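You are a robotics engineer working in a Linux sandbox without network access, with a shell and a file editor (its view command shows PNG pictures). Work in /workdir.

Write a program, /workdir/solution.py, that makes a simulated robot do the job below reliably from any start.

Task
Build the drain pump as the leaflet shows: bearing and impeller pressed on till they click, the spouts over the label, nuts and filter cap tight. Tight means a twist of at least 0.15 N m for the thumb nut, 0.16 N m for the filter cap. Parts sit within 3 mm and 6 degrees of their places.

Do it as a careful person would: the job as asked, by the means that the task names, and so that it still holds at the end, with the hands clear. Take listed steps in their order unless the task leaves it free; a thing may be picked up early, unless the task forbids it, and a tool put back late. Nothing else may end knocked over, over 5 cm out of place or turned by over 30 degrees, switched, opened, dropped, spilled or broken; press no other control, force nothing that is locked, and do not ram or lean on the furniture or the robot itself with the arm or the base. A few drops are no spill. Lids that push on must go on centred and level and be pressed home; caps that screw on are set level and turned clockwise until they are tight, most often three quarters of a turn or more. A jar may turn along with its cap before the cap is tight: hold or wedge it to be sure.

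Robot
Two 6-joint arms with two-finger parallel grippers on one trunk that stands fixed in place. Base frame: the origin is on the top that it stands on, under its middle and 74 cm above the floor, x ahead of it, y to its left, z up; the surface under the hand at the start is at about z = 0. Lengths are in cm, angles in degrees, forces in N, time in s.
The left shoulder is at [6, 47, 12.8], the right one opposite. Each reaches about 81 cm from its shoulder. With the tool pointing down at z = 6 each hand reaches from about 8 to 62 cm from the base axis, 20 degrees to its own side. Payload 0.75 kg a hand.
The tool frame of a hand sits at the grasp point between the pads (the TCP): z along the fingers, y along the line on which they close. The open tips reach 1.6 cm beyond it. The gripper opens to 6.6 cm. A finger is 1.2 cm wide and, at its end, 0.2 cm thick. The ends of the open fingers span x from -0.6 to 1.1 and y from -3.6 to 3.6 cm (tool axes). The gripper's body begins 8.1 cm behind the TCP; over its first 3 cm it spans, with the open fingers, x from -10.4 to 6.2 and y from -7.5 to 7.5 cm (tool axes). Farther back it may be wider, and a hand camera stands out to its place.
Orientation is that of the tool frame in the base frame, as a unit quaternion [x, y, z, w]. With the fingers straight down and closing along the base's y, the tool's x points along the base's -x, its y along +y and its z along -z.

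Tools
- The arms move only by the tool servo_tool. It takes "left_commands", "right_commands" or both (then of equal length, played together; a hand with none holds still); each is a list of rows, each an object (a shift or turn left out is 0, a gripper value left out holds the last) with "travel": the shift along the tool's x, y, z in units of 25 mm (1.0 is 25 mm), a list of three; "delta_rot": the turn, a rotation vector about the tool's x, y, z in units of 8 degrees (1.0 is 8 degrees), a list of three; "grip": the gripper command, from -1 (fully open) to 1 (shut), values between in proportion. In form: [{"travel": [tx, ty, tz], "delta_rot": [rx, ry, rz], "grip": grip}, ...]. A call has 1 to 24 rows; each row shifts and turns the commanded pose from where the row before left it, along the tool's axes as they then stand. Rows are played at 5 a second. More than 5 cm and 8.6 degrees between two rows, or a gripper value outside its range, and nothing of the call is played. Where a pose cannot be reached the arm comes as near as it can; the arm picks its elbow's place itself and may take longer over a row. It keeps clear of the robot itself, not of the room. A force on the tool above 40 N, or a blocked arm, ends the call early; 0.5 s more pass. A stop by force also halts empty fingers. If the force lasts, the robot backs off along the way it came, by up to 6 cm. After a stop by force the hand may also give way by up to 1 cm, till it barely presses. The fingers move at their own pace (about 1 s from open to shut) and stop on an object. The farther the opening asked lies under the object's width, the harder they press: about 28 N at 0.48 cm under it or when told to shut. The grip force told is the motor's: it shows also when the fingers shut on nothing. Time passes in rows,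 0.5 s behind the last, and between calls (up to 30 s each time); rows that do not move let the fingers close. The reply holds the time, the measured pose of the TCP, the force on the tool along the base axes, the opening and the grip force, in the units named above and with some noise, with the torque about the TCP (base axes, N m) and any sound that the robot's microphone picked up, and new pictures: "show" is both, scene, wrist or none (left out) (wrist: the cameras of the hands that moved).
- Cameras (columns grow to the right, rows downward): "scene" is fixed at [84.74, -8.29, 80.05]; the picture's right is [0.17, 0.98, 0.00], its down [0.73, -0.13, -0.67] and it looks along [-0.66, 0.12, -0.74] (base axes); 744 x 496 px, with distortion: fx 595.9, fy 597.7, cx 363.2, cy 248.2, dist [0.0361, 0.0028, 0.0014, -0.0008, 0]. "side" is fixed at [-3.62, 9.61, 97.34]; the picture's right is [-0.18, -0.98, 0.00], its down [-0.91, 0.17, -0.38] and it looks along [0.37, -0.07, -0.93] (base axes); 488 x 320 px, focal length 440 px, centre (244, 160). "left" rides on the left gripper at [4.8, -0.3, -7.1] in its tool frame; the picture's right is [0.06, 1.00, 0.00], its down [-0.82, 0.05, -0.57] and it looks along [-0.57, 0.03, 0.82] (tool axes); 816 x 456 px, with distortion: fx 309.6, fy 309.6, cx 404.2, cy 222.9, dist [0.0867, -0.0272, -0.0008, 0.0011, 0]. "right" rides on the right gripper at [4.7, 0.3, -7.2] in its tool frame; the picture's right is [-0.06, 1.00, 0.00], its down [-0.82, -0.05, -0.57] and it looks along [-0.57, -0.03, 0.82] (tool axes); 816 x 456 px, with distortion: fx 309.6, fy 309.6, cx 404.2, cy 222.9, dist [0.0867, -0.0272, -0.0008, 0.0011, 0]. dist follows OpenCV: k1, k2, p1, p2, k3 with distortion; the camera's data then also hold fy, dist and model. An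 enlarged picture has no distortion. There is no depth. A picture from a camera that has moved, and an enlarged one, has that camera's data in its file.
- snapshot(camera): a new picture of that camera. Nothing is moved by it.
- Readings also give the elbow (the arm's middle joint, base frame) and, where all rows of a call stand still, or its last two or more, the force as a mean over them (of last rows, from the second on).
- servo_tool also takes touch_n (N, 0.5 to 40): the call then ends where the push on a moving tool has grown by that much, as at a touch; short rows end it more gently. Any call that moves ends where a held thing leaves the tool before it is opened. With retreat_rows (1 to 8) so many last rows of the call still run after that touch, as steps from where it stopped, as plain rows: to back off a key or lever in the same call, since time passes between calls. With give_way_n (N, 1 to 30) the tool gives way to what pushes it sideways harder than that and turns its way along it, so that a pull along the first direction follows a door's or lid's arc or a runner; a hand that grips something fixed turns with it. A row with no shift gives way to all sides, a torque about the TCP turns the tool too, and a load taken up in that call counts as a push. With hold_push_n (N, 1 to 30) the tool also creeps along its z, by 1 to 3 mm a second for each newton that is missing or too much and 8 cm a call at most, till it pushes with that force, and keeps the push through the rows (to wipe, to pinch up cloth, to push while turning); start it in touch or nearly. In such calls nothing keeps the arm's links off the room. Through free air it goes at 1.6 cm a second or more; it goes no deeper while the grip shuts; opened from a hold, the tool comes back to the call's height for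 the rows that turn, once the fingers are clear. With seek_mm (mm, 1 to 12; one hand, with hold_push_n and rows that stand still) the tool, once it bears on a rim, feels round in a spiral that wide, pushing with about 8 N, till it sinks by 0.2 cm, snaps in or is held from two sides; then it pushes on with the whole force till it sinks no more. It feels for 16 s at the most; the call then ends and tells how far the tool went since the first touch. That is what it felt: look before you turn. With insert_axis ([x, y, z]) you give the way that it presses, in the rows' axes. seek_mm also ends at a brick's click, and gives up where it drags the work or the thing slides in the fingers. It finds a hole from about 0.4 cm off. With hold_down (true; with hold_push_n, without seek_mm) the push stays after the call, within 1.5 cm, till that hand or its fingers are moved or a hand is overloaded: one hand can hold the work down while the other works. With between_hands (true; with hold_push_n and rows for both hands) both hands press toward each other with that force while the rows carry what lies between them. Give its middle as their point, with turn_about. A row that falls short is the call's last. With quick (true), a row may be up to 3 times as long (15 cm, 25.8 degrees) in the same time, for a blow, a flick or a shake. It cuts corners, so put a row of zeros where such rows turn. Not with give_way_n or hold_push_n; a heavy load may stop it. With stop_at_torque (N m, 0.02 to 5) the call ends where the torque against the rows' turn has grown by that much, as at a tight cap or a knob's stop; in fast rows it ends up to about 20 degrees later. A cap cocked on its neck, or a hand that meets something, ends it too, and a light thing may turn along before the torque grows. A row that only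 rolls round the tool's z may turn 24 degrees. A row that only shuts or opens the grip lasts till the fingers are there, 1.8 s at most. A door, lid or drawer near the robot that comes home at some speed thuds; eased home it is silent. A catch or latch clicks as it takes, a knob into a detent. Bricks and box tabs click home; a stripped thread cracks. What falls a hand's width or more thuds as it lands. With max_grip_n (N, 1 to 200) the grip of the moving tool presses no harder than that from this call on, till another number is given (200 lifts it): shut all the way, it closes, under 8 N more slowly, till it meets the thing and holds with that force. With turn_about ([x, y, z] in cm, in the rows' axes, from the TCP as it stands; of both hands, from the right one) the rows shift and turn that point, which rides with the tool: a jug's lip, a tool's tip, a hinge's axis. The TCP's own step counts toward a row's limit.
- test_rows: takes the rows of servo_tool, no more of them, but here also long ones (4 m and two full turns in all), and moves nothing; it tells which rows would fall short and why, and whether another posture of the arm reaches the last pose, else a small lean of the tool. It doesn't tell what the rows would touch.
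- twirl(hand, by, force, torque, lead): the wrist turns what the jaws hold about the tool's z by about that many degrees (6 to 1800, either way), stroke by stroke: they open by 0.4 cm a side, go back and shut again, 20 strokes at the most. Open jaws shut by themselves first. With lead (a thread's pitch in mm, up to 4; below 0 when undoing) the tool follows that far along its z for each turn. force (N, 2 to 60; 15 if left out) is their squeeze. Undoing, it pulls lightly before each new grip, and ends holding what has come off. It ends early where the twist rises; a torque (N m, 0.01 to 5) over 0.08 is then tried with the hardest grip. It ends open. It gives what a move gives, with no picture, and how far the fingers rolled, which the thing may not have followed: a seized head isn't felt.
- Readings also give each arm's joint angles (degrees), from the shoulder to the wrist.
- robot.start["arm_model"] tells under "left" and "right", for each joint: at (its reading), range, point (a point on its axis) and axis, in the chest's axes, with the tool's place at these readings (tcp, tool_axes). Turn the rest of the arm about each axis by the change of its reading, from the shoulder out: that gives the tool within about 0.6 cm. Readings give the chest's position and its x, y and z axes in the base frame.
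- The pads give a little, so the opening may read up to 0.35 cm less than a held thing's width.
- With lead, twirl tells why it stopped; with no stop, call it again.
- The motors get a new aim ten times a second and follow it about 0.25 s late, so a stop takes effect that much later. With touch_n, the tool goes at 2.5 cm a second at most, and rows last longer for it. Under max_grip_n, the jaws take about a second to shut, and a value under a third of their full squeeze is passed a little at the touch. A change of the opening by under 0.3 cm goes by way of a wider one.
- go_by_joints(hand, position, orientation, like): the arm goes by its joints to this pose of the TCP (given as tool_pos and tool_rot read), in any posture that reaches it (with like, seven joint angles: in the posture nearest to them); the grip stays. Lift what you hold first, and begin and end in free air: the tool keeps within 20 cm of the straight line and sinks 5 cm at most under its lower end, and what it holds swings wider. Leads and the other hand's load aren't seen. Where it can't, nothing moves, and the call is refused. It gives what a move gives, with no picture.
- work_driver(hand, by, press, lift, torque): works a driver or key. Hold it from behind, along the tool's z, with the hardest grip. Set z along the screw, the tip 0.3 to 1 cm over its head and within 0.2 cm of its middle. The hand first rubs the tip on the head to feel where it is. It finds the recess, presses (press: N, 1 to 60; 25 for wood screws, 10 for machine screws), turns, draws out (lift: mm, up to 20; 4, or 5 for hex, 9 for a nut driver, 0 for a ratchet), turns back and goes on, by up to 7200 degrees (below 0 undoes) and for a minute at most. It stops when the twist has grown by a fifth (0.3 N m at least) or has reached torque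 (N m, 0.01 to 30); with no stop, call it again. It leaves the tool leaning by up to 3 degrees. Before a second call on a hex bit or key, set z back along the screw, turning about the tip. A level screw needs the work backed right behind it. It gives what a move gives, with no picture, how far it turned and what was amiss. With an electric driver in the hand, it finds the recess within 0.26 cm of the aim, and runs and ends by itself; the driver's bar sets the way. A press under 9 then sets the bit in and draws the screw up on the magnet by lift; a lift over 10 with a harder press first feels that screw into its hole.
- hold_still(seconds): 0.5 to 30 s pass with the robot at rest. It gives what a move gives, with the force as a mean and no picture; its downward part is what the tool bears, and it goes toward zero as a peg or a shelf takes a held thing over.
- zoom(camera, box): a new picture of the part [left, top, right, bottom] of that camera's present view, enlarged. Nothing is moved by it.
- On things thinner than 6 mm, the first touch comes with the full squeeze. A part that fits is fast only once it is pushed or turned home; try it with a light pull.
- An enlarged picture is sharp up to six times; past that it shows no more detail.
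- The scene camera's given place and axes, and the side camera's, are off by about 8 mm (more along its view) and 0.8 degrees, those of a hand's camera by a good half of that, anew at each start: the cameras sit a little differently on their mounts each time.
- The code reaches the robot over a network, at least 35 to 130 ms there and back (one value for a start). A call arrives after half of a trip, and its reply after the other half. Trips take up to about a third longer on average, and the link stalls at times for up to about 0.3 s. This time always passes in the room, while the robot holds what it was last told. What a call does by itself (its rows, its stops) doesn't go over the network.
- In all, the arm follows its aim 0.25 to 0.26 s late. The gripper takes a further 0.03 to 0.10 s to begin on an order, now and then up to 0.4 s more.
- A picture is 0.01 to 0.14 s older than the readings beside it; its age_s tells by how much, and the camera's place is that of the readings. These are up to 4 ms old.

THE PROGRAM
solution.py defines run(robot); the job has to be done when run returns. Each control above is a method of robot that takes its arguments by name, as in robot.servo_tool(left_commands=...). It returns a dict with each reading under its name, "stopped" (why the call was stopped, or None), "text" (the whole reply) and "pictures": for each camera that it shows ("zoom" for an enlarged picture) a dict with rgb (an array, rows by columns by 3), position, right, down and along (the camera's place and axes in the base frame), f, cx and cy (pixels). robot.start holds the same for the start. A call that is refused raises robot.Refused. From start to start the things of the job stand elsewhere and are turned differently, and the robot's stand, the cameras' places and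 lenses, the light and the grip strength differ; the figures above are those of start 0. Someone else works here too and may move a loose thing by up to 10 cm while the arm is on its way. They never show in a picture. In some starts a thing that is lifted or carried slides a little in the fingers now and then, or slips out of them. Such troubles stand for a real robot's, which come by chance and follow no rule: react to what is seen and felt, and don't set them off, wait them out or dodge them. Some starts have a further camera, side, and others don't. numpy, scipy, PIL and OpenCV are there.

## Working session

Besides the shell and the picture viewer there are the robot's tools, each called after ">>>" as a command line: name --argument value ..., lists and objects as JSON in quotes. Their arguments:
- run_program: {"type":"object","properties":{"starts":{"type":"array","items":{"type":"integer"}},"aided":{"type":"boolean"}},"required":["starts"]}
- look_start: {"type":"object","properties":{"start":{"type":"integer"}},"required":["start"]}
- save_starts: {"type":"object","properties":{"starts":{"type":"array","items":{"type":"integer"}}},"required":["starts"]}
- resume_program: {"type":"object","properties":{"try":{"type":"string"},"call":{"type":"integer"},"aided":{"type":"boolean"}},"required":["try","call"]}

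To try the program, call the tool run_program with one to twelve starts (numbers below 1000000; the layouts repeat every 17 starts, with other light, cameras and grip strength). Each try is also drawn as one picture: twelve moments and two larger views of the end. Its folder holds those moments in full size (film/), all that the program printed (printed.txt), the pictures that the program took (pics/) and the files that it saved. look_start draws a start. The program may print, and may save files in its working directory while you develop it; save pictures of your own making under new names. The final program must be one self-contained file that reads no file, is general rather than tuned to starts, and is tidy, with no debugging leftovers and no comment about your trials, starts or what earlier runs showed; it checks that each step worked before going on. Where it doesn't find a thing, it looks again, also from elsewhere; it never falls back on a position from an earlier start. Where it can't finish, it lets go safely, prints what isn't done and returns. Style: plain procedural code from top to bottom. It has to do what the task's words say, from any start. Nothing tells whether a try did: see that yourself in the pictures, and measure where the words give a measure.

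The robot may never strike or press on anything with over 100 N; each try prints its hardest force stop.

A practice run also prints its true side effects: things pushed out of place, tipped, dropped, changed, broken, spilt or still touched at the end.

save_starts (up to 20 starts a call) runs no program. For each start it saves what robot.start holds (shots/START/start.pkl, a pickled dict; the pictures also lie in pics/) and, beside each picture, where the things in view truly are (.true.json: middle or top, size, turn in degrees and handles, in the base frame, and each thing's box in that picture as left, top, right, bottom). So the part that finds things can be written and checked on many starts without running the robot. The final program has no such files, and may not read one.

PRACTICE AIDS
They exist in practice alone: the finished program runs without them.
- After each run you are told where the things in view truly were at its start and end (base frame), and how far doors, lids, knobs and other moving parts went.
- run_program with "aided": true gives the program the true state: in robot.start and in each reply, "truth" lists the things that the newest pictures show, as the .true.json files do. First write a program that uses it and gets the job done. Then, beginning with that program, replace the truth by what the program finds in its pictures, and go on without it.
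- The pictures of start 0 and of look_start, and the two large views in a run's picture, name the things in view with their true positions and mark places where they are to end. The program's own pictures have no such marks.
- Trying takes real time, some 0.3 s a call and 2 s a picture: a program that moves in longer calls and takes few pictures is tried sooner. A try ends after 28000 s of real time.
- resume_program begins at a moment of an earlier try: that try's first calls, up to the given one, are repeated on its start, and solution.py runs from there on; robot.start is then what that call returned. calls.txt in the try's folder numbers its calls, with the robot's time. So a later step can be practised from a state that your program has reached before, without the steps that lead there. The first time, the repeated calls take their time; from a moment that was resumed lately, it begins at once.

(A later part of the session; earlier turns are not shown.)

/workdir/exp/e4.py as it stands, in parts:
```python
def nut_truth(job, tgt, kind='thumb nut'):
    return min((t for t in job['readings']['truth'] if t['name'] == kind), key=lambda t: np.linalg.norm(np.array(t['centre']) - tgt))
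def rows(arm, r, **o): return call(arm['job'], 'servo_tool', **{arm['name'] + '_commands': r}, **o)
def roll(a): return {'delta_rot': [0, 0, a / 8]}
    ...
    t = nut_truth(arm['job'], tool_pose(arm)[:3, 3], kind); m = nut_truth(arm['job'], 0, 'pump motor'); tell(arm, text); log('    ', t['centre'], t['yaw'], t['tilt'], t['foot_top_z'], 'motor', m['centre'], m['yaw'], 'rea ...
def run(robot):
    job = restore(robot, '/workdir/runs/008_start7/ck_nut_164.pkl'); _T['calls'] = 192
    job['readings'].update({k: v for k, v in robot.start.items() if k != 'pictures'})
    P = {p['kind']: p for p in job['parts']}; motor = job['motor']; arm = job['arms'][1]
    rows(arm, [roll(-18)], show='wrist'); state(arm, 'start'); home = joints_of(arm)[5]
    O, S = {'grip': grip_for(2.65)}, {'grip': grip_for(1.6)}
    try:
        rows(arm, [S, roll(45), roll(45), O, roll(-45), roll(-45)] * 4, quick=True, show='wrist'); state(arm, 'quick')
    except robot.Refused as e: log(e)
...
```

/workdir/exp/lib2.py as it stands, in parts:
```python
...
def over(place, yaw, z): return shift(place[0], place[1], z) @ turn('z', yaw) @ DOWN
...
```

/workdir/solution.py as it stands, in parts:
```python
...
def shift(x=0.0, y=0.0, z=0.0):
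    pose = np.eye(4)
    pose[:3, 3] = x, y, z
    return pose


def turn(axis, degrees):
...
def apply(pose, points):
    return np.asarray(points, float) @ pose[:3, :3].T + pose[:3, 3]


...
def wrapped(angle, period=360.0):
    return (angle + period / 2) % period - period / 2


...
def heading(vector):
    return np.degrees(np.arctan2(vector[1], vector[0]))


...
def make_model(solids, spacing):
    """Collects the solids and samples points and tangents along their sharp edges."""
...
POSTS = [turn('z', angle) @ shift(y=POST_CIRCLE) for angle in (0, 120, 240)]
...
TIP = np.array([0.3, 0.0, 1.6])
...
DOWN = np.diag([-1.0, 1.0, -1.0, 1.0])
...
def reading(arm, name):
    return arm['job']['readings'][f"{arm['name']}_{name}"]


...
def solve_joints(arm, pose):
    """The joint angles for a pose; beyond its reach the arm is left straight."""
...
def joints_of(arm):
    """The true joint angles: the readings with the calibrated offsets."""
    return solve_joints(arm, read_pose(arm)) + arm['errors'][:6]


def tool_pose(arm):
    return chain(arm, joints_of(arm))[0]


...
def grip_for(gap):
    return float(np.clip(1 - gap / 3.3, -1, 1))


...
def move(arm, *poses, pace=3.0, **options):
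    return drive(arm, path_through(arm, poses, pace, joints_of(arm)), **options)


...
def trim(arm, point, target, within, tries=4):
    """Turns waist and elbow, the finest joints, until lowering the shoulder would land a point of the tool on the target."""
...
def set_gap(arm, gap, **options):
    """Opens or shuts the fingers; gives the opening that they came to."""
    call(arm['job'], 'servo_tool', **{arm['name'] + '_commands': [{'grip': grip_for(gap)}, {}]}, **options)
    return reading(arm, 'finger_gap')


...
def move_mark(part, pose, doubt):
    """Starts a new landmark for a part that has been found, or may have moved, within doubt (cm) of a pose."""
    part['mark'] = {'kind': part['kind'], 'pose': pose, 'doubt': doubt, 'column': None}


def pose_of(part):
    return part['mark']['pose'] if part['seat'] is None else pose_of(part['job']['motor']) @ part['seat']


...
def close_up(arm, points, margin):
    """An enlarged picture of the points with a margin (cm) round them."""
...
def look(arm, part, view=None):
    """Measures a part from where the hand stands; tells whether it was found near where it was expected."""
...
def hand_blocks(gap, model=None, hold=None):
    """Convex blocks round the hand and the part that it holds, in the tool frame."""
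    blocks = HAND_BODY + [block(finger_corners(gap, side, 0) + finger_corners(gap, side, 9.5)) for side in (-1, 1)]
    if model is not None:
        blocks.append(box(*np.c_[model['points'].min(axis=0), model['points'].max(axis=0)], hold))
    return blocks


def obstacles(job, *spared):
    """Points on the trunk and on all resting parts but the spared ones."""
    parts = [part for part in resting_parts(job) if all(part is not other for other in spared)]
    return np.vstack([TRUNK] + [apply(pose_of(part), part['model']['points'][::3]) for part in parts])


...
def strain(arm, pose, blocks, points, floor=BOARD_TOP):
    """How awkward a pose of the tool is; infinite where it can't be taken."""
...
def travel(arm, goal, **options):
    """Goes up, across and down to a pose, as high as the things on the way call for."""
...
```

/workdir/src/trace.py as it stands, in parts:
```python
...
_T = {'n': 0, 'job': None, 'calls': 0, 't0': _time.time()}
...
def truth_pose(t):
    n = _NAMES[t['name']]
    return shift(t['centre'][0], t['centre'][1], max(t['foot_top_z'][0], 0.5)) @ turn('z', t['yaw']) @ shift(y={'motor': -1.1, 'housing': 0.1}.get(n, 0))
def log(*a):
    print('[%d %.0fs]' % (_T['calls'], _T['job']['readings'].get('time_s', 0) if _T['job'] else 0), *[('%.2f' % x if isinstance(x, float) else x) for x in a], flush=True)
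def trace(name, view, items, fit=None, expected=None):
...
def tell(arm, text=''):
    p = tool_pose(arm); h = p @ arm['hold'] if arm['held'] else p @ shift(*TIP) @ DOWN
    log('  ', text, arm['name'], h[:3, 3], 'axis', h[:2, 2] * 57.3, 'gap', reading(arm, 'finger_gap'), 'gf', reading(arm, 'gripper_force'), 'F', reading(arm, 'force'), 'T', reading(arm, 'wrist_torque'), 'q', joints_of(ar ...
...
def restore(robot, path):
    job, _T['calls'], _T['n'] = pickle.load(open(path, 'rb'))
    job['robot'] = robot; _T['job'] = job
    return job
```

```bash
cd /workdir; grep -v '\[26.[78], -42.[46]\|\[40.6, [34]' runs/009_start7/printed.txt | sed 's/; the commanded pose is now the measured one//' | cut -c1-230 | head -112
```

```text
[193 277s]    start right [24.83 -8.63  9.32] axis [-0.31  0.63] gap 2.78 gf 0.00 F [0.6, 0.3, 1.1] T [-0.09, 0.07, -0.11] q [ 65.   16.5  89.7  -1.8  74.5 -79. ]
[193 277s]      [24.3, -8.9, 10.0] 67.00 0 [9.2, 10.8] motor [23.6, -4.4, 5.6] -170.00 real 192
[194 277s] row 2 steps farther than a row can; nothing moved
[195 281s]    overlap right [24.8  -8.58  9.31] axis [-0.2  0.6] gap 2.61 gf 0.10 F [1.6, 1.5, 0.2] T [0.05, 0.01, -0.08] q [ 65.   16.6  89.6  -1.7  74.6 -78.8]
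[195 281s]      [24.4, -8.8, 10.0] -78.00 0 [9.2, 10.8] motor [23.6, -4.4, 5.6] -170.00 real 204
[196 288s]    plain right [24.84 -8.58  9.31] axis [-0.31  0.63] gap 2.67 gf 0.50 F [1.1, 3.1, 0.2] T [-0.07, 0.01, -0.11] q [ 65.   16.6  89.5  -1.8  74.5 -78.9]
[196 288s]      [24.4, -8.8, 10.0] 133.00 0 [9.2, 10.8] motor [23.6, -4.4, 5.6] -170.00 real 221
[197 294s]    stop right [24.66 -8.74  9.31] axis [-1.98  0.73] gap 2.09 gf 28.40 F [-2.0, -5.5, -0.1] T [0.17, 0.16, 0.1] q [64.9 16.6 89.5 -1.9 74.9 12. ]
[197 294s]      [24.3, -8.8, 9.9] -35.00 0 [9.1, 10.7] motor [23.6, -4.4, 5.6] -170.00 real 235
[199 301s]    stop right [24.7  -8.72  9.3 ] axis [-2.08  0.68] gap 2.03 gf 28.00 F [-1.4, -5.1, 0.3] T [0.17, 0.08, 0.13] q [64.9 16.7 89.5 -1.9 74.8 12.5]
[199 301s]      [24.4, -8.7, 9.9] 162.00 0 [9.1, 10.7] motor [23.6, -4.3, 5.6] -170.00 real 257
[201 309s]    stop right [24.69 -8.7   9.3 ] axis [-2.02  0.59] gap 2.03 gf 28.20 F [0.6, -3.2, -0.3] T [0.05, -0.08, 0.13] q [64.8 16.6 89.5 -1.8 74.7 12.8]
[201 309s]      [24.4, -8.7, 9.8] -19.00 0 [9.0, 10.6] motor [23.6, -4.3, 5.6] -170.00 real 283
[203 318s]    stop right [24.63 -8.73  9.29] axis [-1.97  0.76] gap 2.06 gf 28.00 F [1.3, 0.4, -0.3] T [0.02, 0.1, 0.1] q [64.9 16.7 89.5 -1.8 74.9 13.5]
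[203 318s]      [24.4, -8.7, 9.8] 166.00 0 [9.0, 10.6] motor [23.6, -4.3, 5.6] -170.00 real 311
[205 325s]    stop right [24.65 -8.71  9.29] axis [-2.07  0.7 ] gap 2.09 gf 27.80 F [1.5, 1.0, 1.7] T [-0.05, 0.12, 0.09] q [64.9 16.6 89.6 -1.9 74.8 13.2]
[205 325s]      [24.4, -8.7, 9.7] 3.00 0 [8.9, 10.5] motor [23.6, -4.3, 5.6] -170.00 real 338
[207 334s]    stop right [24.28 -8.49  9.28] axis [-1.97  0.46] gap 2.03 gf 27.80 F [1.0, 3.8, 0.3] T [0.01, 0.18, 0.26] q [65.4 16.6 89.6 -1.8 74.6 12. ]
[207 334s]      [24.1, -8.4, 9.7] -158.00 0 [8.9, 10.5] motor [25.0, -4.0, 5.6] 168.00 real 366
[209 338s]    ! servo_tool stopped in row 4 (right hand): the held thing left the tool []
[209 338s]    stop right [24.59 -8.87  9.28] axis [-1.22  0.79] gap 1.86 gf 0.80 F [-0.7, -2.9, -1.0] T [-0.03, -0.01, -0.07] q [ 65.1  16.6  89.6  -2.   75.1 -24.5]
[209 338s]      [24.1, -7.4, 9.7] -161.00 0 [8.9, 10.5] motor [25.2, -3.1, 5.6] 165.00 real 377
[211 342s]    shut right [24.99 -8.76  9.28] axis [-0.36  0.88] gap 0.00 gf 23.00 F [2.2, 2.0, 0.8] T [0.04, -0.04, -0.07] q [ 64.8  16.6  89.6  -2.   74.7 -79.4]
[211 342s]      [23.6, -7.7, 9.7] -164.00 0 [8.9, 10.5] motor [24.9, -3.4, 5.6] 163.00 real 385
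[212 342s]    turn 1 right [24.97 -8.78  9.28] axis [-0.33  0.99] gap 0.00 gf 22.60 F [0.4, -2.6, 0.1] T [0.07, -0.07, 0.11] q [ 64.8  16.6  89.6  -2.   74.8 -79.1]
[212 342s]      [23.6, -7.7, 9.7] -164.00 0 [8.9, 10.5] motor [24.9, -3.4, 5.6] 163.00 real 388
[213 343s]    turn 1 right [24.91 -8.85  9.29] axis [-0.17  1.06] gap 0.00 gf 22.50 F [-0.7, -3.0, -1.5] T [0.11, -0.09, 0.1] q [ 64.8  16.6  89.6  -1.9  74.9 -78. ]
[213 343s]      [23.6, -7.7, 9.7] -164.00 0 [8.9, 10.5] motor [24.9, -3.4, 5.6] 163.00 real 393
[214 344s]    turn 1 right [24.95 -8.84  9.29] axis [-0.29  0.98] gap 0.00 gf 22.60 F [0.4, -0.3, 0.4] T [-0.08, 0.12, 0.09] q [ 64.8  16.6  89.7  -2.   74.8 -76.9]
[214 344s]      [23.6, -7.7, 9.7] -164.00 0 [8.9, 10.5] motor [24.9, -3.4, 5.6] 163.00 real 396
[215 345s]    turn 2 right [24.93 -8.81  9.29] axis [-0.51  0.94] gap 0.00 gf 22.60 F [-0.2, -0.8, -0.5] T [-0.02, -0.04, 0.09] q [ 64.9  16.6  89.7  -2.1  74.7 -74.7]
[215 345s]      [23.6, -7.7, 9.7] -164.00 0 [8.9, 10.5] motor [24.9, -3.4, 5.6] 163.00 real 399
[216 346s]    turn 2 right [24.92 -8.82  9.3 ] axis [-0.49  0.94] gap 0.00 gf 22.20 F [0.3, -1.0, -0.3] T [-0.08, 0.0, 0.07] q [ 64.9  16.6  89.7  -2.1  74.8 -73. ]
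[216 346s]      [23.6, -7.7, 9.7] -164.00 0 [8.9, 10.5] motor [24.9, -3.4, 5.6] 163.00 real 403
[217 346s]    turn 4 right [24.91 -8.82  9.3 ] axis [-0.48  0.84] gap 0.00 gf 22.30 F [-0.5, -2.5, -0.1] T [0.04, -0.1, 0.1] q [ 64.9  16.6  89.7  -2.   74.8 -69.1]
[217 346s]      [23.6, -7.7, 9.7] -164.00 0 [8.9, 10.5] motor [24.9, -3.4, 5.6] 163.00 real 407
[218 347s]    turn 4 right [24.9  -8.84  9.3 ] axis [-0.54  0.88] gap 0.00 gf 22.40 F [0.4, -2.2, -0.1] T [0.04, -0.11, 0.11] q [ 64.9  16.6  89.6  -2.   74.9 -65.1]
[218 347s]      [23.6, -7.7, 9.7] -164.00 0 [8.9, 10.5] motor [24.9, -3.4, 5.6] 163.00 real 410
[219 348s]    turn 8 right [24.85 -8.89  9.31] axis [-0.6   0.84] gap 0.00 gf 22.60 F [-1.2, -3.6, -1.3] T [0.05, -0.1, 0.12] q [ 64.9  16.6  89.6  -2.   75.  -57.1]
[219 348s]      [23.6, -7.7, 9.7] -164.00 0 [8.9, 10.5] motor [24.9, -3.4, 5.6] 163.00 real 414
[221 353s]    slow right [24.77 -8.93  9.31] axis [-0.96  0.73] gap 0.00 gf 22.80 F [0.0, -2.3, -1.4] T [0.01, -0.12, 0.12] q [ 64.9  16.5  89.7  -2.   75.  -39.9]
[221 353s]      [23.5, -7.7, 9.7] -164.00 0 [8.9, 10.5] motor [24.8, -3.4, 5.6] 162.00 real 423
[221 353s] seat [0.29 5.99 8.41]
[224 355s]  #055 nut left
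[224 355s]    TRUTH pump motor [24.8, -3.5, 5.6] 162.00 0 [0.9, 10.2]
[224 355s]    TRUTH thumb nut [23.3, -7.7, 9.7] -165.00 0 [8.9, 10.5]
[224 355s] CHECKPOINT nut real 429 cpu 1
[224 355s] PICK filter left 0 0.57
[227 362s]  #056 filter s=0.65 n=329 [29.49 30.88  0.8 ] tilt 1.7 d [   0.19    0.08   -0.1    -2.63   -0.07 -177.62]
[229 364s]  #057 filter s=0.63 n=311 [29.54 30.9   0.78] tilt 1.6 d [ 0.05  0.03 -0.11  0.08  1.56 -0.58]
[229 364s]    TRUTH fluff filter [29.3, 30.8, 3.5] 5.00 0 [0.9, 6.1]
[231 366s] [29.54 30.88  4.99] trim 0.04
[232 367s]    down left [29.64 30.77  5.1 ] axis [ 2.17 -1.78] gap 2.52 gf 0.00 F [-3.6, 4.0, 0.3] T [-0.07, -0.1, -0.01] q [ 34.3  -2.2 125.2  -0.3  59.7  41.9]
[233 368s]    shut left [29.59 30.8   5.05] axis [ 2.64 -1.98] gap 0.38 gf 29.00 F [-3.6, 2.2, -0.9] T [-0.02, -0.06, -0.05] q [ 34.2  -1.9 125.   -0.2  60.1  41.9]
[235 370s]  #058 held filter s=0.56 n=259 [29.56 30.88  3.74] tilt 2.8 d [ 0.02 -0.04 -0.24  0.33  2.87  1.24]
[235 370s] hold [-0.15 -0.13  0.3   1.64  0.55 -0.72]
[235 370s]    lifted left [29.57 30.88  3.73] axis [ 2.7  -0.36] gap 0.38 gf 29.50 F [0.7, 0.3, -4.3] T [-0.03, -0.12, -0.02] q [ 34.3  -5.2 122.   -0.4  66.3  41.8]
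[235 370s]    TRUTH fluff filter [29.2, 30.8, 6.7] 7.00 2 [4.0, 9.3]
[235 370s] INSERT filter 270 0.75
[237 375s]  #059 motor s=0.14 n=490 [23.14 -4.24  0.84] tilt 1.1 d [-0.53 -1.16 -0.04 -0.44  0.9  -1.08]
[238 375s]  #060 held filter s=0.52 n=254 [23.84 -2.71 14.66] tilt 1.0 d [ 0.01  0.    0.14 -1.48 -0.16  1.11]
[239 377s]    hover left [23.77 -3.19 13.67] axis [0.16 0.01] gap 0.38 gf 29.30 F [-5.6, 14.5, -5.2] T [-0.09, -0.07, 0.1] q [ 71.3  44.4  27.3  -1.9 109.   -7.5]
[240 378s] [23.68 -3.06 13.06] trim 0.03
[240 378s]    trimmed left [23.65 -3.04 13.15] axis [ 0.47 -0.69] gap 0.38 gf 28.40 F [-2.5, 9.1, -2.9] T [-0.07, -0.06, 0.07] q [ 71.3  44.4  28.4  -1.8 108.7  -7.5]
[240 378s] miss [ 0.02 -0.06 -0.52  0.79  0.44 -0.07]
[241 380s]    entered left [23.61 -3.02 13.1 ] axis [ 0.58 -0.92] gap 0.38 gf 29.60 F [-5.5, 13.5, 0.9] T [0.01, -0.08, 0.08] q [ 71.3  44.8  27.8  -1.8 109.2  -7.5]
[242 382s]    seated left [23.76 -3.79 13.01] axis [-1.85  5.01] gap 0.38 gf 29.10 F [1.7, -4.9, 35.9] T [0.38, 0.08, -0.02] q [71.6 35.5 44.9 -2.1 94.9 -7. ]
[243 382s]  #061 filter
[243 382s]    TRUTH pump motor [24.8, -3.5, 5.5] 162.00 0 [0.9, 10.2]
[243 382s]    TRUTH fluff filter [23.3, -3.3, 15.7] -79.00 3 [13.0, 18.5]
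[244 383s]    relaxed left [23.78 -3.81 13.02] axis [-1.96  5.25] gap 0.38 gf 28.60 F [-4.0, 12.4, -0.3] T [-0.08, -0.09, 0.08] q [71.6 35.2 45.4 -2.1 94.5 -6.9]
[244 383s] seat [ 0.08  0.75 12.14]
[247 386s]  #062 filter left
[247 386s]    TRUTH pump motor [24.8, -3.5, 5.6] 162.00 0 [0.9, 10.2]
[247 386s]    TRUTH fluff filter [23.4, -3.2, 15.7] -79.00 0 [13.1, 18.3]
[247 386s] CHECKPOINT filter real 483 cpu 3
[247 386s] PICK cap right 300 0.50
[250 393s]  #063 cap s=0.69 n=424 [ 18.31 -35.76   1.09] tilt 0.4 d [ 0.21  0.04  0.19 -0.    0.41  0.85]
[252 395s]  #064 cap s=0.65 n=421 [ 18.37 -35.76   1.08] tilt 0.3 d [ 0.05 -0.   -0.01  0.11 -0.14  0.07]
[252 395s]    TRUTH filter cap [18.1, -35.8, 2.9] 109.00 0 [0.9, 4.8]
[254 398s] [ 18.14 -36.     2.27] trim 0.10
[255 399s]    down right [ 18.14 -35.8    2.37] axis [6.67 5.5 ] gap 6.61 gf 0.00 F [-3.4, -4.3, 0.3] T [-0.01, 0.09, 0.0] q [ 42.3 -16.2 147.    0.5  57.8  -8.7]
[256 400s]    shut right [ 18.13 -35.76   2.34] axis [6.77 5.56] gap 5.71 gf 28.90 F [-4.9, -4.0, 1.1] T [-0.02, -0.1, -0.02] q [ 42.4 -16.  146.9   0.5  57.8  -8.7]
[258 402s]  #065 held cap s=0.63 n=360 [ 18.26 -35.72   4.23] tilt 0.7 d [-0.1   0.11 -0.   -0.2  -0.43  0.27]
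[258 402s] hold [-0.02 -0.04  0.03  1.85 -8.57  0.64]
[258 402s]    lifted right [ 18.2  -35.73   4.23] axis [-0.66 -0.2 ] gap 5.71 gf 28.90 F [0.1, -1.4, -5.6] T [0.12, -0.09, 0.03] q [ 42.4 -21.6 144.    0.4  65.7  -8.4]
[258 402s]    TRUTH filter cap [18.0, -35.8, 6.0] 109.00 1 [4.1, 8.0]
[258 402s] INSERT cap 300 1.09
[261 409s]  #066 motor s=0.18 n=192 [24.81 -2.57  1.02] tilt 0.4 d [ 1.14  0.52  0.14  0.06 -0.44 -1.61]
[262 409s]  #067 held cap s=0.52 n=361 [24.01 -2.83 15.96] tilt 0.5 d [-0.01 -0.01  0.01 -0.34  0.51 -0.27]
[263 411s]    hover right [23.96 -2.83 15.83] axis [-1.15 -2.97] gap 5.68 gf 28.50 F [5.2, 11.0, 31.4] T [-0.13, 0.13, -0.02] q [67.6 29.  56.4  0.6 99.6 -6.7]
[267 415s] [23.68 -3.06 13.06] trim 0.35
[267 415s]    trimmed right [23.52 -3.42 14.71] axis [-0.05 -0.82] gap 5.60 gf 26.80 F [-3.4, -6.7, 17.8] T [0.04, -0.08, 0.01] q [ 67.8  29.5  58.    0.8 100.   -7.1]
[267 415s] miss [-0.16 -0.4   1.06  0.91 -0.08  0.38]
[268 415s]  #068 cap
[268 415s]    TRUTH pump motor [24.8, -3.5, 5.6] 162.00 0 [0.9, 10.2]
[268 415s]    TRUTH filter cap [23.3, -3.4, 17.8] 132.00 2 [15.8, 19.9]
[269 417s]    entered right [23.88 -3.42 11.8 ] axis [0.95 2.51] gap 5.05 gf 28.90 F [-3.6, -6.4, 20.6] T [-0.08, -0.38, 0.03] q [ 67.5  33.2  57.7   0.4 100.   -7.3]
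[270 418s]    seated right [23.88 -3.33 11.79] axis [0.01 0.34] gap 5.05 gf 29.20 F [5.5, 7.7, 22.5] T [-0.36, -0.06, 0.08] q [67.5 31.1 61.   0.5 96.4 -6.3]
[271 418s]  #069 cap
[271 418s]    TRUTH pump motor [24.8, -3.5, 5.6] 162.00 0 [0.9, 10.2]
[271 418s]    TRUTH filter cap [23.5, -3.3, 17.9] 128.00 6 [15.6, 20.2]
[272 419s]    relaxed right [23.87 -3.34 11.79] axis [-0.07  0.27] gap 5.05 gf 28.10 F [3.5, 5.3, 20.8] T [-0.27, -0.17, 0.18] q [67.6 30.9 61.2  0.4 96.3 -6.3]
[272 419s] CHECKPOINT cap real 560 cpu 6
[273 422s]    cap right [22.69 -3.08 12.  ] axis [-2.71 12.1 ] gap 5.05 gf 29.10 F [-2.8, -1.7, 8.0] T [0.25, 0.04, 0.11] q [68.6 31.9 59.4  1.3 98.6 83.6]
[273 422s]      [22.1, -1.9, 18.0] 40.00 19 [15.0, 21.0] motor [24.8, -3.5, 5.6] 162.00 real 573
[274 424s]    ! servo_tool None ['heard: thud']
[275 427s]    cap right [23.27 -3.66 10.94] axis [-2.54 13.26] gap 0.00 gf 22.40 F [-2.9, -7.8, 5.5] T [0.1, -0.02, 0.07] q [67.9 32.3 60.9  0.9 97.8 83.3]
[275 427s]      [9.4, -4.0, 1.9] -14.00 153 [-1.1, 5.0] motor [24.4, -2.0, 5.6] 162.00 real 592
[277 433s]    cap right [22.95 -3.54  9.19] axis [-2.59 12.8 ] gap 0.00 gf 19.50 F [4.1, 10.2, 11.3] T [-0.03, 0.09, 0.09] q [68.2 32.2 64.3  1.  94.  83.5]
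[277 433s]      [9.4, -4.0, 1.9] -14.00 153 [-1.1, 5.0] motor [25.3, 1.0, 5.6] 162.00 real 606
[279 439s]    cap right [22.49 -4.05  7.93] axis [-2.2  13.43] gap 0.00 gf 20.30 F [1.3, 5.4, 12.4] T [-0.12, 0.07, 0.15] q [68.4 31.8 67.5  1.2 91.9 83.5]
```

```bash
cd /workdir
python3 - <<'EOF'
s=open('/workdir/exp/e4.py').read()
open('/workdir/exp/lib4.py','w').write(s[:s.index('def run(')])
EOF
cat > exp/e5.py <<'EOF'
def short(arm, text):
    t = nut_truth(arm['job'], tool_pose(arm)[:3, 3]); m = nut_truth(arm['job'], 0, 'pump motor')
    log(text, apply(tool_pose(arm), (0, 0, 1.6)), 'gap', reading(arm, 'finger_gap'), 'F', reading(arm, 'force'), 'Tz', reading(arm, 'wrist_torque')[2], 'roll %.1f' % joints_of(arm)[5], 'nut', t['yaw'], 'motor', m['yaw'])
def run(robot):
    job = restore(robot, '/workdir/runs/008_start7/ck_nut_164.pkl'); _T['calls'] = 206
    job['readings'].update({k: v for k, v in robot.start.items() if k != 'pictures'})
    arm = job['arms'][1]; home = joints_of(arm)[5]
    O = {'grip': grip_for(2.8)}
    for k in range(3):
        rows(arm, [{'grip': 1}], show='wrist'); short(arm, 'shut')
        for i in range(7):
            r = rows(arm, [roll(6)] * 2, hold_push_n=6, show='wrist'); short(arm, 'turn')
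            if abs(wrapped(nut_truth(job, 0, 'pump motor')['yaw'] + 170)) > 5 or r['stopped']: return
        rows(arm, [O] + [roll((home - joints_of(arm)[5]) / 5)] * 5)
        move(arm, shift(z=10.1 - apply(tool_pose(arm), TIP)[2]) @ tool_pose(arm))
EOF
cat src/[a-g]_*.py src/trace.py exp/lib2.py exp/lib4.py exp/e5.py > solution.py && python3 -c "import solution"
```

```text
(no output)
```

>>> resume_program --try "009_start7" --call 206 --aided true

```text
start 7: the program ran to its end; ended at 336 s after 2 calls; force stops 0; side effects: pump nut2 is still touched; picture: runs/010_start7/film.png
truly, at the start (base frame, cm): pump motor middle [23.8, -3.5, 5.6], turned -166.0 degrees; magnet rotor middle [24.9, -22.1, 4.0], turned -50.0 degrees; seal ring middle [34.1, 14.8, 2.0], turned -91.0 degrees; pump housing middle [37.4, -24.3, 4.7], turned -91.0 degrees; fluff filter middle [29.3, 30.8, 3.5], turned 5.0 degrees; brass bearing middle [25.8, 23.4, 1.5], turned 54.0 degrees; impeller middle [18.1, 24.1, 1.7], turned 129.0 degrees; thumb nut middle [26.8, -42.6, 1.7], turned -94.0 degrees; thumb nut middle [40.6, 3.8, 1.7], turned -9.0 degrees; thumb nut middle [36.1, -15.0, 1.7], turned -113.0 degrees; filter cap middle [18.1, -35.8, 2.9], turned 109.0 degrees; drain pump kit board middle [42.3, -3.8, 0.9], turned -91.0 degrees; leaflet middle [59.4, -4.1, 14.2], turned -91.0 degrees
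truly, at the end (base frame, cm): pump motor middle [24.5, -4.1, 5.6], turned 173.0 degrees; pump housing middle [24.7, -2.9, 9.3], turned 173.0 degrees; fluff filter middle [29.3, 30.8, 3.5], turned 5.0 degrees; thumb nut middle [26.8, -42.6, 1.7], turned -94.0 degrees; thumb nut middle [40.6, 3.8, 1.7], turned -9.0 degrees; thumb nut middle [24.0, -8.6, 9.7], turned -152.0 degrees; filter cap middle [18.1, -35.8, 2.9], turned 109.0 degrees; drain pump kit board middle [42.3, -3.8, 0.9], turned -91.0 degrees; leaflet middle [59.4, -4.1, 14.2], turned -91.0 degrees
[207 335s] shut [24.35 -8.45  9.88] gap 2.09 F [-0.4, -1.2, 0.1] Tz 0.29 roll 12.6 nut -152.00 motor 173.00
[208 336s] turn [24.54 -8.31  9.91] gap 2.09 F [2.4, 4.5, 8.1] Tz 0.19 roll 24.7 nut -152.00 motor 173.00
```

```bash
cd /workdir && ls runs/010_start7/film runs/010_start7/pics runs/008_start7/film
```

```text
runs/008_start7/film:
00_0s.png
01_19s.png
02_38s.png
03_58s.png
04_79s.png
05_96s.png
06_115s.png
07_138s.png
08_163s.png
09_203s.png
10_241s.png
11_277s.png

runs/010_start7/film:
00_275s.png
01_275s.png
02_293s.png
03_293s.png
04_293s.png
05_311s.png
06_311s.png
07_328s.png
08_328s.png
09_328s.png
10_336s.png
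11_336s.png

runs/010_start7/pics:
246_right.json
246_right.png
247_right.json
247_right.png
248_right.json
248_right.png
```

View /workdir/runs/010_start7/film.png

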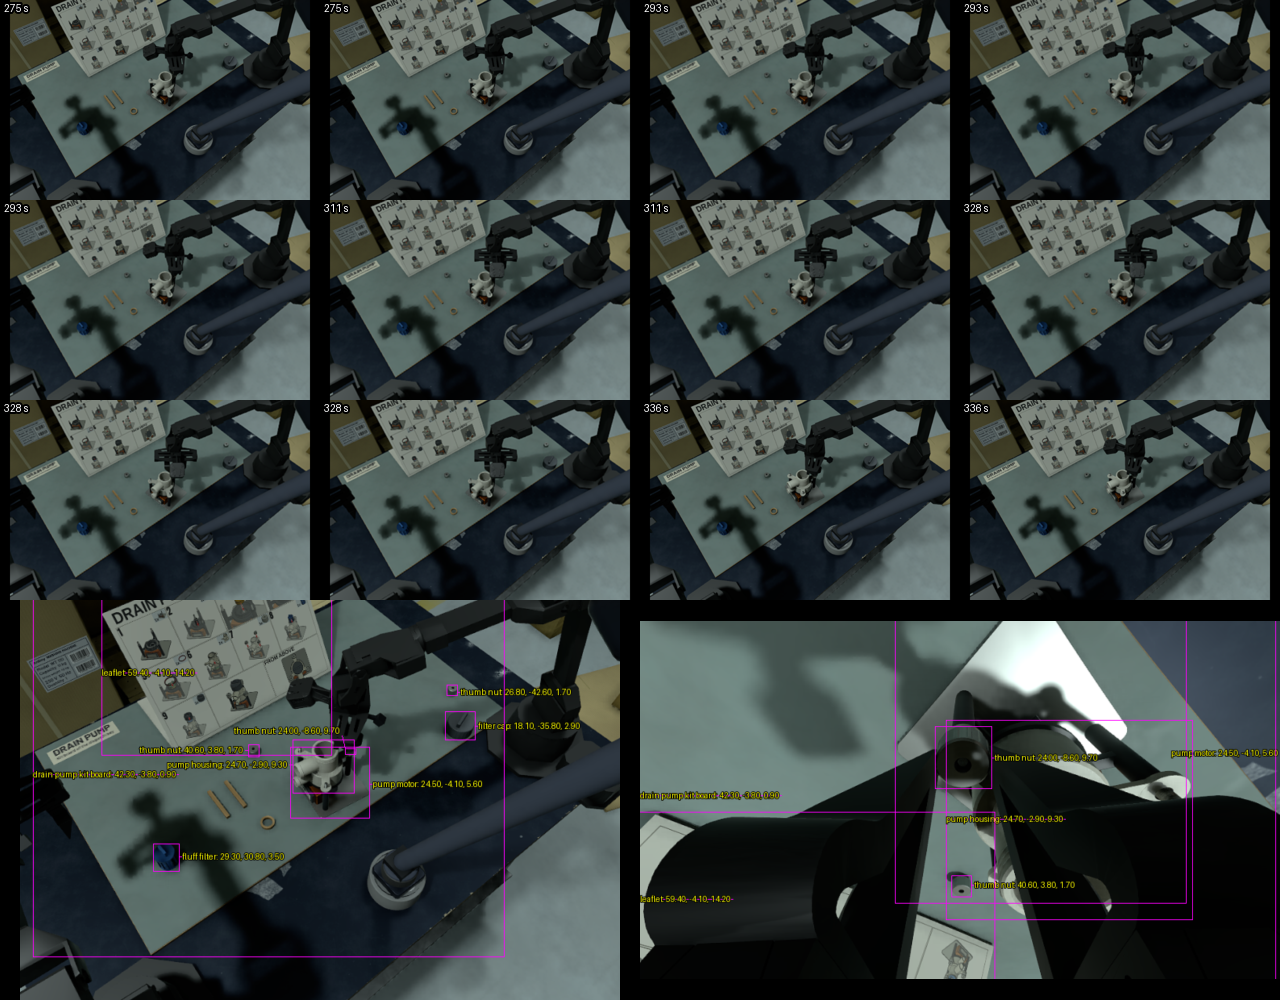

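```bash
cd /workdir && cat > exp/e6.py <<'EOF'
def short(arm, text):
    t = nut_truth(arm['job'], tool_pose(arm)[:3, 3]); m = nut_truth(arm['job'], 0, 'pump motor')
    log(text, apply(tool_pose(arm), (0, 0, 1.6)), 'gap', reading(arm, 'finger_gap'), 'F', reading(arm, 'force'), 'Tz', reading(arm, 'wrist_torque')[2], 'roll %.1f' % joints_of(arm)[5], 'nut', t['yaw'], 'motor', m['yaw'])
def steadying_pose(arm, tips):
    job = arm['job']; motor = job['motor']
    sweep = np.array([(r * np.cos(a), r * np.sin(a), z) for r, z in ((3, 3), (7.5, 6), (12, 9), (12, 13), (10, 17), (6, 21), (6, 26)) for a in np.radians(np.arange(0, 360, 10))]) + tips
    pts = np.vstack([obstacles(job), sweep]); pts = pts[pts[:, 2] > 1.4]; blocks = hand_blocks(0); options = []
    for spot in [(x, y, .3) for x in (-5.8, 5.8) for y in (6.2, 2.5, -1)] + [(3.6, -4.2, .3), (-3.6, -4.2, .3)]:
        place = apply(pose_of(motor), spot)
        for swing in (-30, -15, 0, 15, 30):
            for lean in (30, 40, 50):
                for rl in (0, 90, -90):
                    pose = shift(*place) @ turn('z', heading(place - arm['shoulder']) + swing) @ turn('y', -lean) @ DOWN @ turn('z', rl) @ shift(*-TIP)
                    options.append((strain(arm, shift(z=.3) @ pose, blocks, pts) + (lean / 100) ** 2, len(options), pose, spot, swing, lean, rl))
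    options.sort(); print([(round(o[0], 2), *o[3:]) for o in options[:4]], sum(o[0] < 99 for o in options))
    return options[0][2]
def run(robot):
    job = restore(robot, '/workdir/runs/008_start7/ck_nut_164.pkl'); _T['calls'] = 206
    job['readings'].update({k: v for k, v in robot.start.items() if k != 'pictures'})
    L, arm = job['arms']; motor = job['motor']
    set_gap(arm, 3.0); move(arm, shift(z=7) @ tool_pose(arm), show='wrist')
    move_mark(motor, truth_pose(nut_truth(job, 0, 'pump motor')), 1); arm['held']['seat'] = POSTS[0] @ shift(z=8.05); arm['held'] = None; look(arm, motor)
    travel(L, shift(17, 20, 25) @ turn('z', -72) @ turn('y', -55) @ DOWN); base = tool_pose(arm)
    for yaw in (108, 63, 18):
        move(arm, over(base[:3, 3], yaw, 18), rest=1)
        v = close_up(L, apply(tool_pose(arm), [(0, 0, 2), (0, 0, -22)]), 1); trace('hand', v, [(make_model([b], .4), tool_pose(arm)) for b in hand_blocks(3.0)])
    tips = apply(pose_of(motor) @ POSTS[0], (0, 0, 8.6)); pose = steadying_pose(L, tips)
    travel(L, shift(z=2) @ pose @ shift(z=-3), gap=0); move(L, shift(z=1) @ pose, pace=1, rest=1); move(L, shift(z=-.7) @ pose, pace=.5, rest=2); tell(L, 'steady')
    def at(h, x, yaw): return pose_of(motor) @ POSTS[0] @ shift(z=8.05 + h) @ turn('z', yaw) @ DOWN @ shift(-x, 0, -1.6)
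    mid = min((-90, 90), key=lambda y: abs(solve_joints(arm, at(0, 0, y))[5]))
    for h, x in ((1.0, 0), (.5, 0), (.15, 0), (.5, .3)):
        move(arm, at(2.5, x, mid + 40), pace=2, rest=1); look(arm, motor)
        move(arm, at(h, x, mid + 40), pace=.7, rest=1); trim(arm, (x, 0, 1.6), apply(at(h, x, 0), (x, 0, 1.6)), .08); log('h, x', h, x, apply(at(h, x, 0), (x, 0, 1.6)))
        rows(arm, [{'grip': 1}], show='wrist'); short(arm, 'shut')
        for i in range(6):
            r = rows(arm, [roll(5)] * 2, show='wrist' if i % 3 == 2 else 'none'); short(arm, 'turn')
        set_gap(arm, 3.0)
    move(arm, at(.6, 0, mid), pace=.7, rest=1); trim(arm, (0, 0, 1.6), apply(at(.6, 0, 0), (0, 0, 1.6)), .08); set_gap(arm, 2.7)
    for i in range(5):
        r = rows(arm, [roll(-45 / 2)] * 2 if i == 0 else [roll(-12)], show='wrist'); short(arm, 'sweep')
EOF
cat src/[a-g]_*.py src/trace.py exp/lib2.py exp/lib4.py exp/e6.py > solution.py && python3 -c "import solution"
```

```text
(no output)
```

>>> resume_program --try "009_start7" --call 206 --aided true

```text
start 7: the program ran to its end; ended at 430 s after 78 calls; force stops 1, the hardest at 40 N; side effects: pump nut2 is still touched; picture: runs/011_start7/film.png
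truly, at the start (base frame, cm): pump motor middle [23.8, -3.5, 5.6], turned -166.0 degrees; magnet rotor middle [24.9, -22.1, 4.0], turned -50.0 degrees; seal ring middle [34.1, 14.8, 2.0], turned -91.0 degrees; pump housing middle [37.4, -24.3, 4.7], turned -91.0 degrees; fluff filter middle [29.3, 30.8, 3.5], turned 5.0 degrees; brass bearing middle [25.8, 23.4, 1.5], turned 54.0 degrees; impeller middle [18.1, 24.1, 1.7], turned 129.0 degrees; thumb nut middle [26.8, -42.6, 1.7], turned -94.0 degrees; thumb nut middle [40.6, 3.8, 1.7], turned -9.0 degrees; thumb nut middle [36.1, -15.0, 1.7], turned -113.0 degrees; filter cap middle [18.1, -35.8, 2.9], turned 109.0 degrees; drain pump kit board middle [42.3, -3.8, 0.9], turned -91.0 degrees; leaflet middle [59.4, -4.1, 14.2], turned -91.0 degrees
truly, at the end (base frame, cm): pump motor middle [24.5, -4.8, 5.6], turned 170.0 degrees; pump housing middle [24.8, -3.6, 9.3], turned 171.0 degrees; fluff filter middle [29.3, 30.8, 3.5], turned 5.0 degrees; thumb nut middle [26.8, -42.6, 1.7], turned -94.0 degrees; thumb nut middle [40.6, 3.8, 1.7], turned -9.0 degrees; thumb nut middle [23.8, -9.2, 9.7], turned -158.0 degrees; filter cap middle [18.1, -35.8, 2.9], turned 109.0 degrees; drain pump kit board middle [42.3, -3.8, 0.9], turned -91.0 degrees; leaflet middle [59.4, -4.1, 14.2], turned -91.0 degrees
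 [ 0.09 -0.15 -0.02 -0.04 -0.01 -0.35]
[250 394s] h, x 0.15 0 [24.51 -8.75  9.08]
[251 395s] shut [24.44 -8.69  9.2 ] gap 2.06 F [-3.7, -7.9, 0.2] Tz -0.07 roll -59.9 nut -154.00 motor 173.00
[252 396s] turn [24.39 -8.52  9.19] gap 2.09 F [-2.4, -7.9, -0.2] Tz 0.26 roll -50.7 nut -155.00 motor 173.00
[253 397s] turn [24.42 -8.48  9.22] gap 2.06 F [-0.2, -4.3, -0.5] Tz 0.19 roll -40.7 nut -155.00 motor 173.00
[254 398s] turn [24.42 -8.45  9.22] gap 2.03 F [0.4, -2.4, -0.2] Tz 0.36 roll -30.7 nut -155.00 motor 172.00
[255 399s] turn [24.37 -8.42  9.23] gap 2.06 F [-0.4, -3.3, -0.3] Tz 0.34 roll -21.0 nut -157.00 motor 171.00
[256 400s] turn [24.4  -8.43  9.23] gap 2.09 F [0.1, -3.7, -0.2] Tz 0.27 roll -10.6 nut -158.00 motor 171.00
[257 401s] turn [24.53 -8.44  9.24] gap 2.03 F [-0.8, -5.5, -0.7] Tz 0.13 roll -0.1 nut -158.00 motor 171.00
[260 405s]  #062 motor s=0.78 n=560 [25.02 -3.43  0.83] tilt 0.1 d [-0.1  -0.23 -0.04 -0.07 -0.03 -2.14]
[265 411s] h, x 0.50 0.30 [24.49 -8.8   9.43]
[266 412s] shut [23.9  -8.63 10.43] gap 0.00 F [-1.4, -3.6, 19.6] Tz -0.07 roll -59.5 nut -158.00 motor 171.00
[267 413s] turn [23.95 -8.59 10.43] gap 0.00 F [-1.3, -4.5, 17.6] Tz 0.11 roll -50.0 nut -158.00 motor 171.00
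[268 414s] turn [24.08 -8.53 10.45] gap 0.00 F [1.4, 0.8, 18.2] Tz 0.08 roll -40.3 nut -158.00 motor 171.00
[269 415s] turn [24.18 -8.5  10.44] gap 0.00 F [-0.5, -3.8, 15.4] Tz 0.11 roll -30.1 nut -158.00 motor 171.00
[270 416s] turn [24.29 -8.5  10.45] gap 0.00 F [2.6, 0.8, 16.7] Tz 0.08 roll -20.3 nut -158.00 motor 171.00
[271 417s] turn [24.35 -8.48 10.45] gap 0.00 F [3.7, 3.1, 18.2] Tz 0.11 roll -9.8 nut -158.00 motor 170.00
[272 418s] turn [24.4  -8.49 10.44] gap 0.00 F [0.5, -4.2, 15.4] Tz 0.12 roll -0.2 nut -158.00 motor 170.00
[277 424s]    ! servo_tool stopped in row 2 (right hand): the force on the tool passed its limit at 40 N (the readings are from after the stop); the commanded pose is now the measured one []
[280 427s] sweep [24.29 -8.22 10.52] gap 2.73 F [0.9, 6.0, 3.7] Tz -0.12 roll -63.1 nut -158.00 motor 170.00
[281 428s] sweep [24.54 -8.5  10.5 ] gap 2.70 F [2.7, 3.6, 6.9] Tz -0.23 roll -75.0 nut -158.00 motor 170.00
[282 428s] sweep [24.62 -8.66 10.5 ] gap 2.67 F [2.3, 2.4, 5.5] Tz -0.18 roll -87.4 nut -158.00 motor 170.00
[283 429s] sweep [24.48 -8.55 10.51] gap 2.73 F [1.4, 3.5, 7.8] Tz -0.11 roll -99.7 nut -158.00 motor 170.00
[284 430s] sweep [24.16 -8.52 10.49] gap 2.70 F [-0.9, 0.5, 6.6] Tz -0.15 roll -111.5 nut -158.00 motor 170.00
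```

```bash
cd /workdir; cut -c1-200 runs/011_start7/printed.txt | head -34; C=2 S=1 python3 tv.py 011_start7 56 57 58
```

```text
[209 337s]  #055 motor s=0.80 n=658 [24.85 -2.9   0.85] tilt 0.3 d [ 0.22  0.11 -0.05 -0.29  0.16  1.01]
[212 343s]  #056 hand
[214 346s]  #057 hand
[216 348s]  #058 hand
[(np.float64(3.33), (3.6, -4.2, 0.3), 15, 40, 90), (np.float64(4.61), (3.6, -4.2, 0.3), -15, 40, -90), (inf, (-5.8, 6.2, 0.3), -30, 30, 0), (inf, (-5.8, 6.2, 0.3), -30, 30, 90)] 2
[219 357s]    steady left [21.81  1.48  1.18] axis [-20.97  30.96] gap 0.00 gf 22.50 F [-4.0, 6.8, 9.6] T [-0.01, 0.09, -0.02] q [ 77.3  17.4 120.2 -75.1  14.3   1. ]
[221 361s]  #059 motor s=0.76 n=578 [25.13 -3.17  0.88] tilt 0.2 d [ 0.25 -0.28 -0.02 -0.08 -0.04  0.18]
[223 364s] h, x 1.00 0 [24.49 -8.51  9.92]
[224 365s] shut [24.43 -8.52  9.85] gap 2.09 F [0.8, 1.7, 5.9] Tz -0.06 roll -60.9 nut -152.00 motor 173.00
[225 366s] turn [24.45 -8.51  9.85] gap 2.09 F [2.1, 1.6, 4.5] Tz 0.28 roll -51.8 nut -152.00 motor 173.00
[226 367s] turn [24.49 -8.49  9.82] gap 2.03 F [1.6, 0.0, 3.3] Tz 0.15 roll -41.3 nut -152.00 motor 173.00
[227 368s] turn [24.48 -8.51  9.81] gap 2.03 F [2.7, -0.3, 4.2] Tz 0.48 roll -32.2 nut -153.00 motor 173.00
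[228 369s] turn [24.49 -8.5   9.81] gap 2.09 F [2.0, 0.7, 4.5] Tz 0.34 roll -22.0 nut -154.00 motor 172.00
[229 370s] turn [24.54 -8.52  9.8 ] gap 2.09 F [1.6, -0.1, 3.3] Tz 0.28 roll -11.8 nut -154.00 motor 172.00
[230 371s] turn [24.59 -8.54  9.81] gap 2.03 F [1.6, 0.9, 4.1] Tz 0.25 roll -1.7 nut -154.00 motor 172.00
[233 374s]  #060 motor s=0.78 n=575 [25.07 -3.23  0.87] tilt 0.1 d [ 0.08 -0.29  0.   -0.04 -0.04 -1.01]
[236 378s] h, x 0.50 0 [24.52 -8.66  9.43]
[237 379s] shut [24.43 -8.73  9.45] gap 2.09 F [-0.3, 1.1, 5.0] Tz 0.07 roll -60.2 nut -153.00 motor 173.00
[238 380s] turn [24.47 -8.73  9.44] gap 2.09 F [1.0, 2.7, 5.0] Tz 0.24 roll -50.7 nut -154.00 motor 173.00
[239 381s] turn [24.52 -8.78  9.44] gap 2.03 F [0.6, 1.6, 5.0] Tz 0.15 roll -40.6 nut -154.00 motor 173.00
[240 382s] turn [24.54 -8.76  9.43] gap 2.03 F [1.5, 2.4, 6.6] Tz 0.49 roll -31.4 nut -154.00 motor 173.00
[241 383s] turn [24.56 -8.83  9.42] gap 2.09 F [-1.1, -3.0, 2.6] Tz 0.40 roll -21.5 nut -154.00 motor 173.00
[242 384s] turn [24.62 -8.79  9.41] gap 2.09 F [-0.2, -0.6, 2.0] Tz 0.18 roll -10.9 nut -154.00 motor 173.00
[243 385s] turn [24.63 -8.82  9.41] gap 2.03 F [0.3, 0.6, 3.2] Tz 0.23 roll -0.5 nut -155.00 motor 173.00
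[246 389s]  #061 motor s=0.79 n=560 [25.18 -3.24  0.86] tilt 0.1 d [ 0.09 -0.15 -0.02 -0.04 -0.01 -0.35]
[250 394s] h, x 0.15 0 [24.51 -8.75  9.08]
[251 395s] shut [24.44 -8.69  9.2 ] gap 2.06 F [-3.7, -7.9, 0.2] Tz -0.07 roll -59.9 nut -154.00 motor 173.00
[252 396s] turn [24.39 -8.52  9.19] gap 2.09 F [-2.4, -7.9, -0.2] Tz 0.26 roll -50.7 nut -155.00 motor 173.00
[253 397s] turn [24.42 -8.48  9.22] gap 2.06 F [-0.2, -4.3, -0.5] Tz 0.19 roll -40.7 nut -155.00 motor 173.00
[254 398s] turn [24.42 -8.45  9.22] gap 2.03 F [0.4, -2.4, -0.2] Tz 0.36 roll -30.7 nut -155.00 motor 172.00
[255 399s] turn [24.37 -8.42  9.23] gap 2.06 F [-0.4, -3.3, -0.3] Tz 0.34 roll -21.0 nut -157.00 motor 171.00
[256 400s] turn [24.4  -8.43  9.23] gap 2.09 F [0.1, -3.7, -0.2] Tz 0.27 roll -10.6 nut -158.00 motor 171.00
[257 401s] turn [24.53 -8.44  9.24] gap 2.03 F [-0.8, -5.5, -0.7] Tz 0.13 roll -0.1 nut -158.00 motor 171.00
[260 405s]  #062 motor s=0.78 n=560 [25.02 -3.43  0.83] tilt 0.1 d [-0.1  -0.23 -0.04 -0.07 -0.03 -2.14]
```

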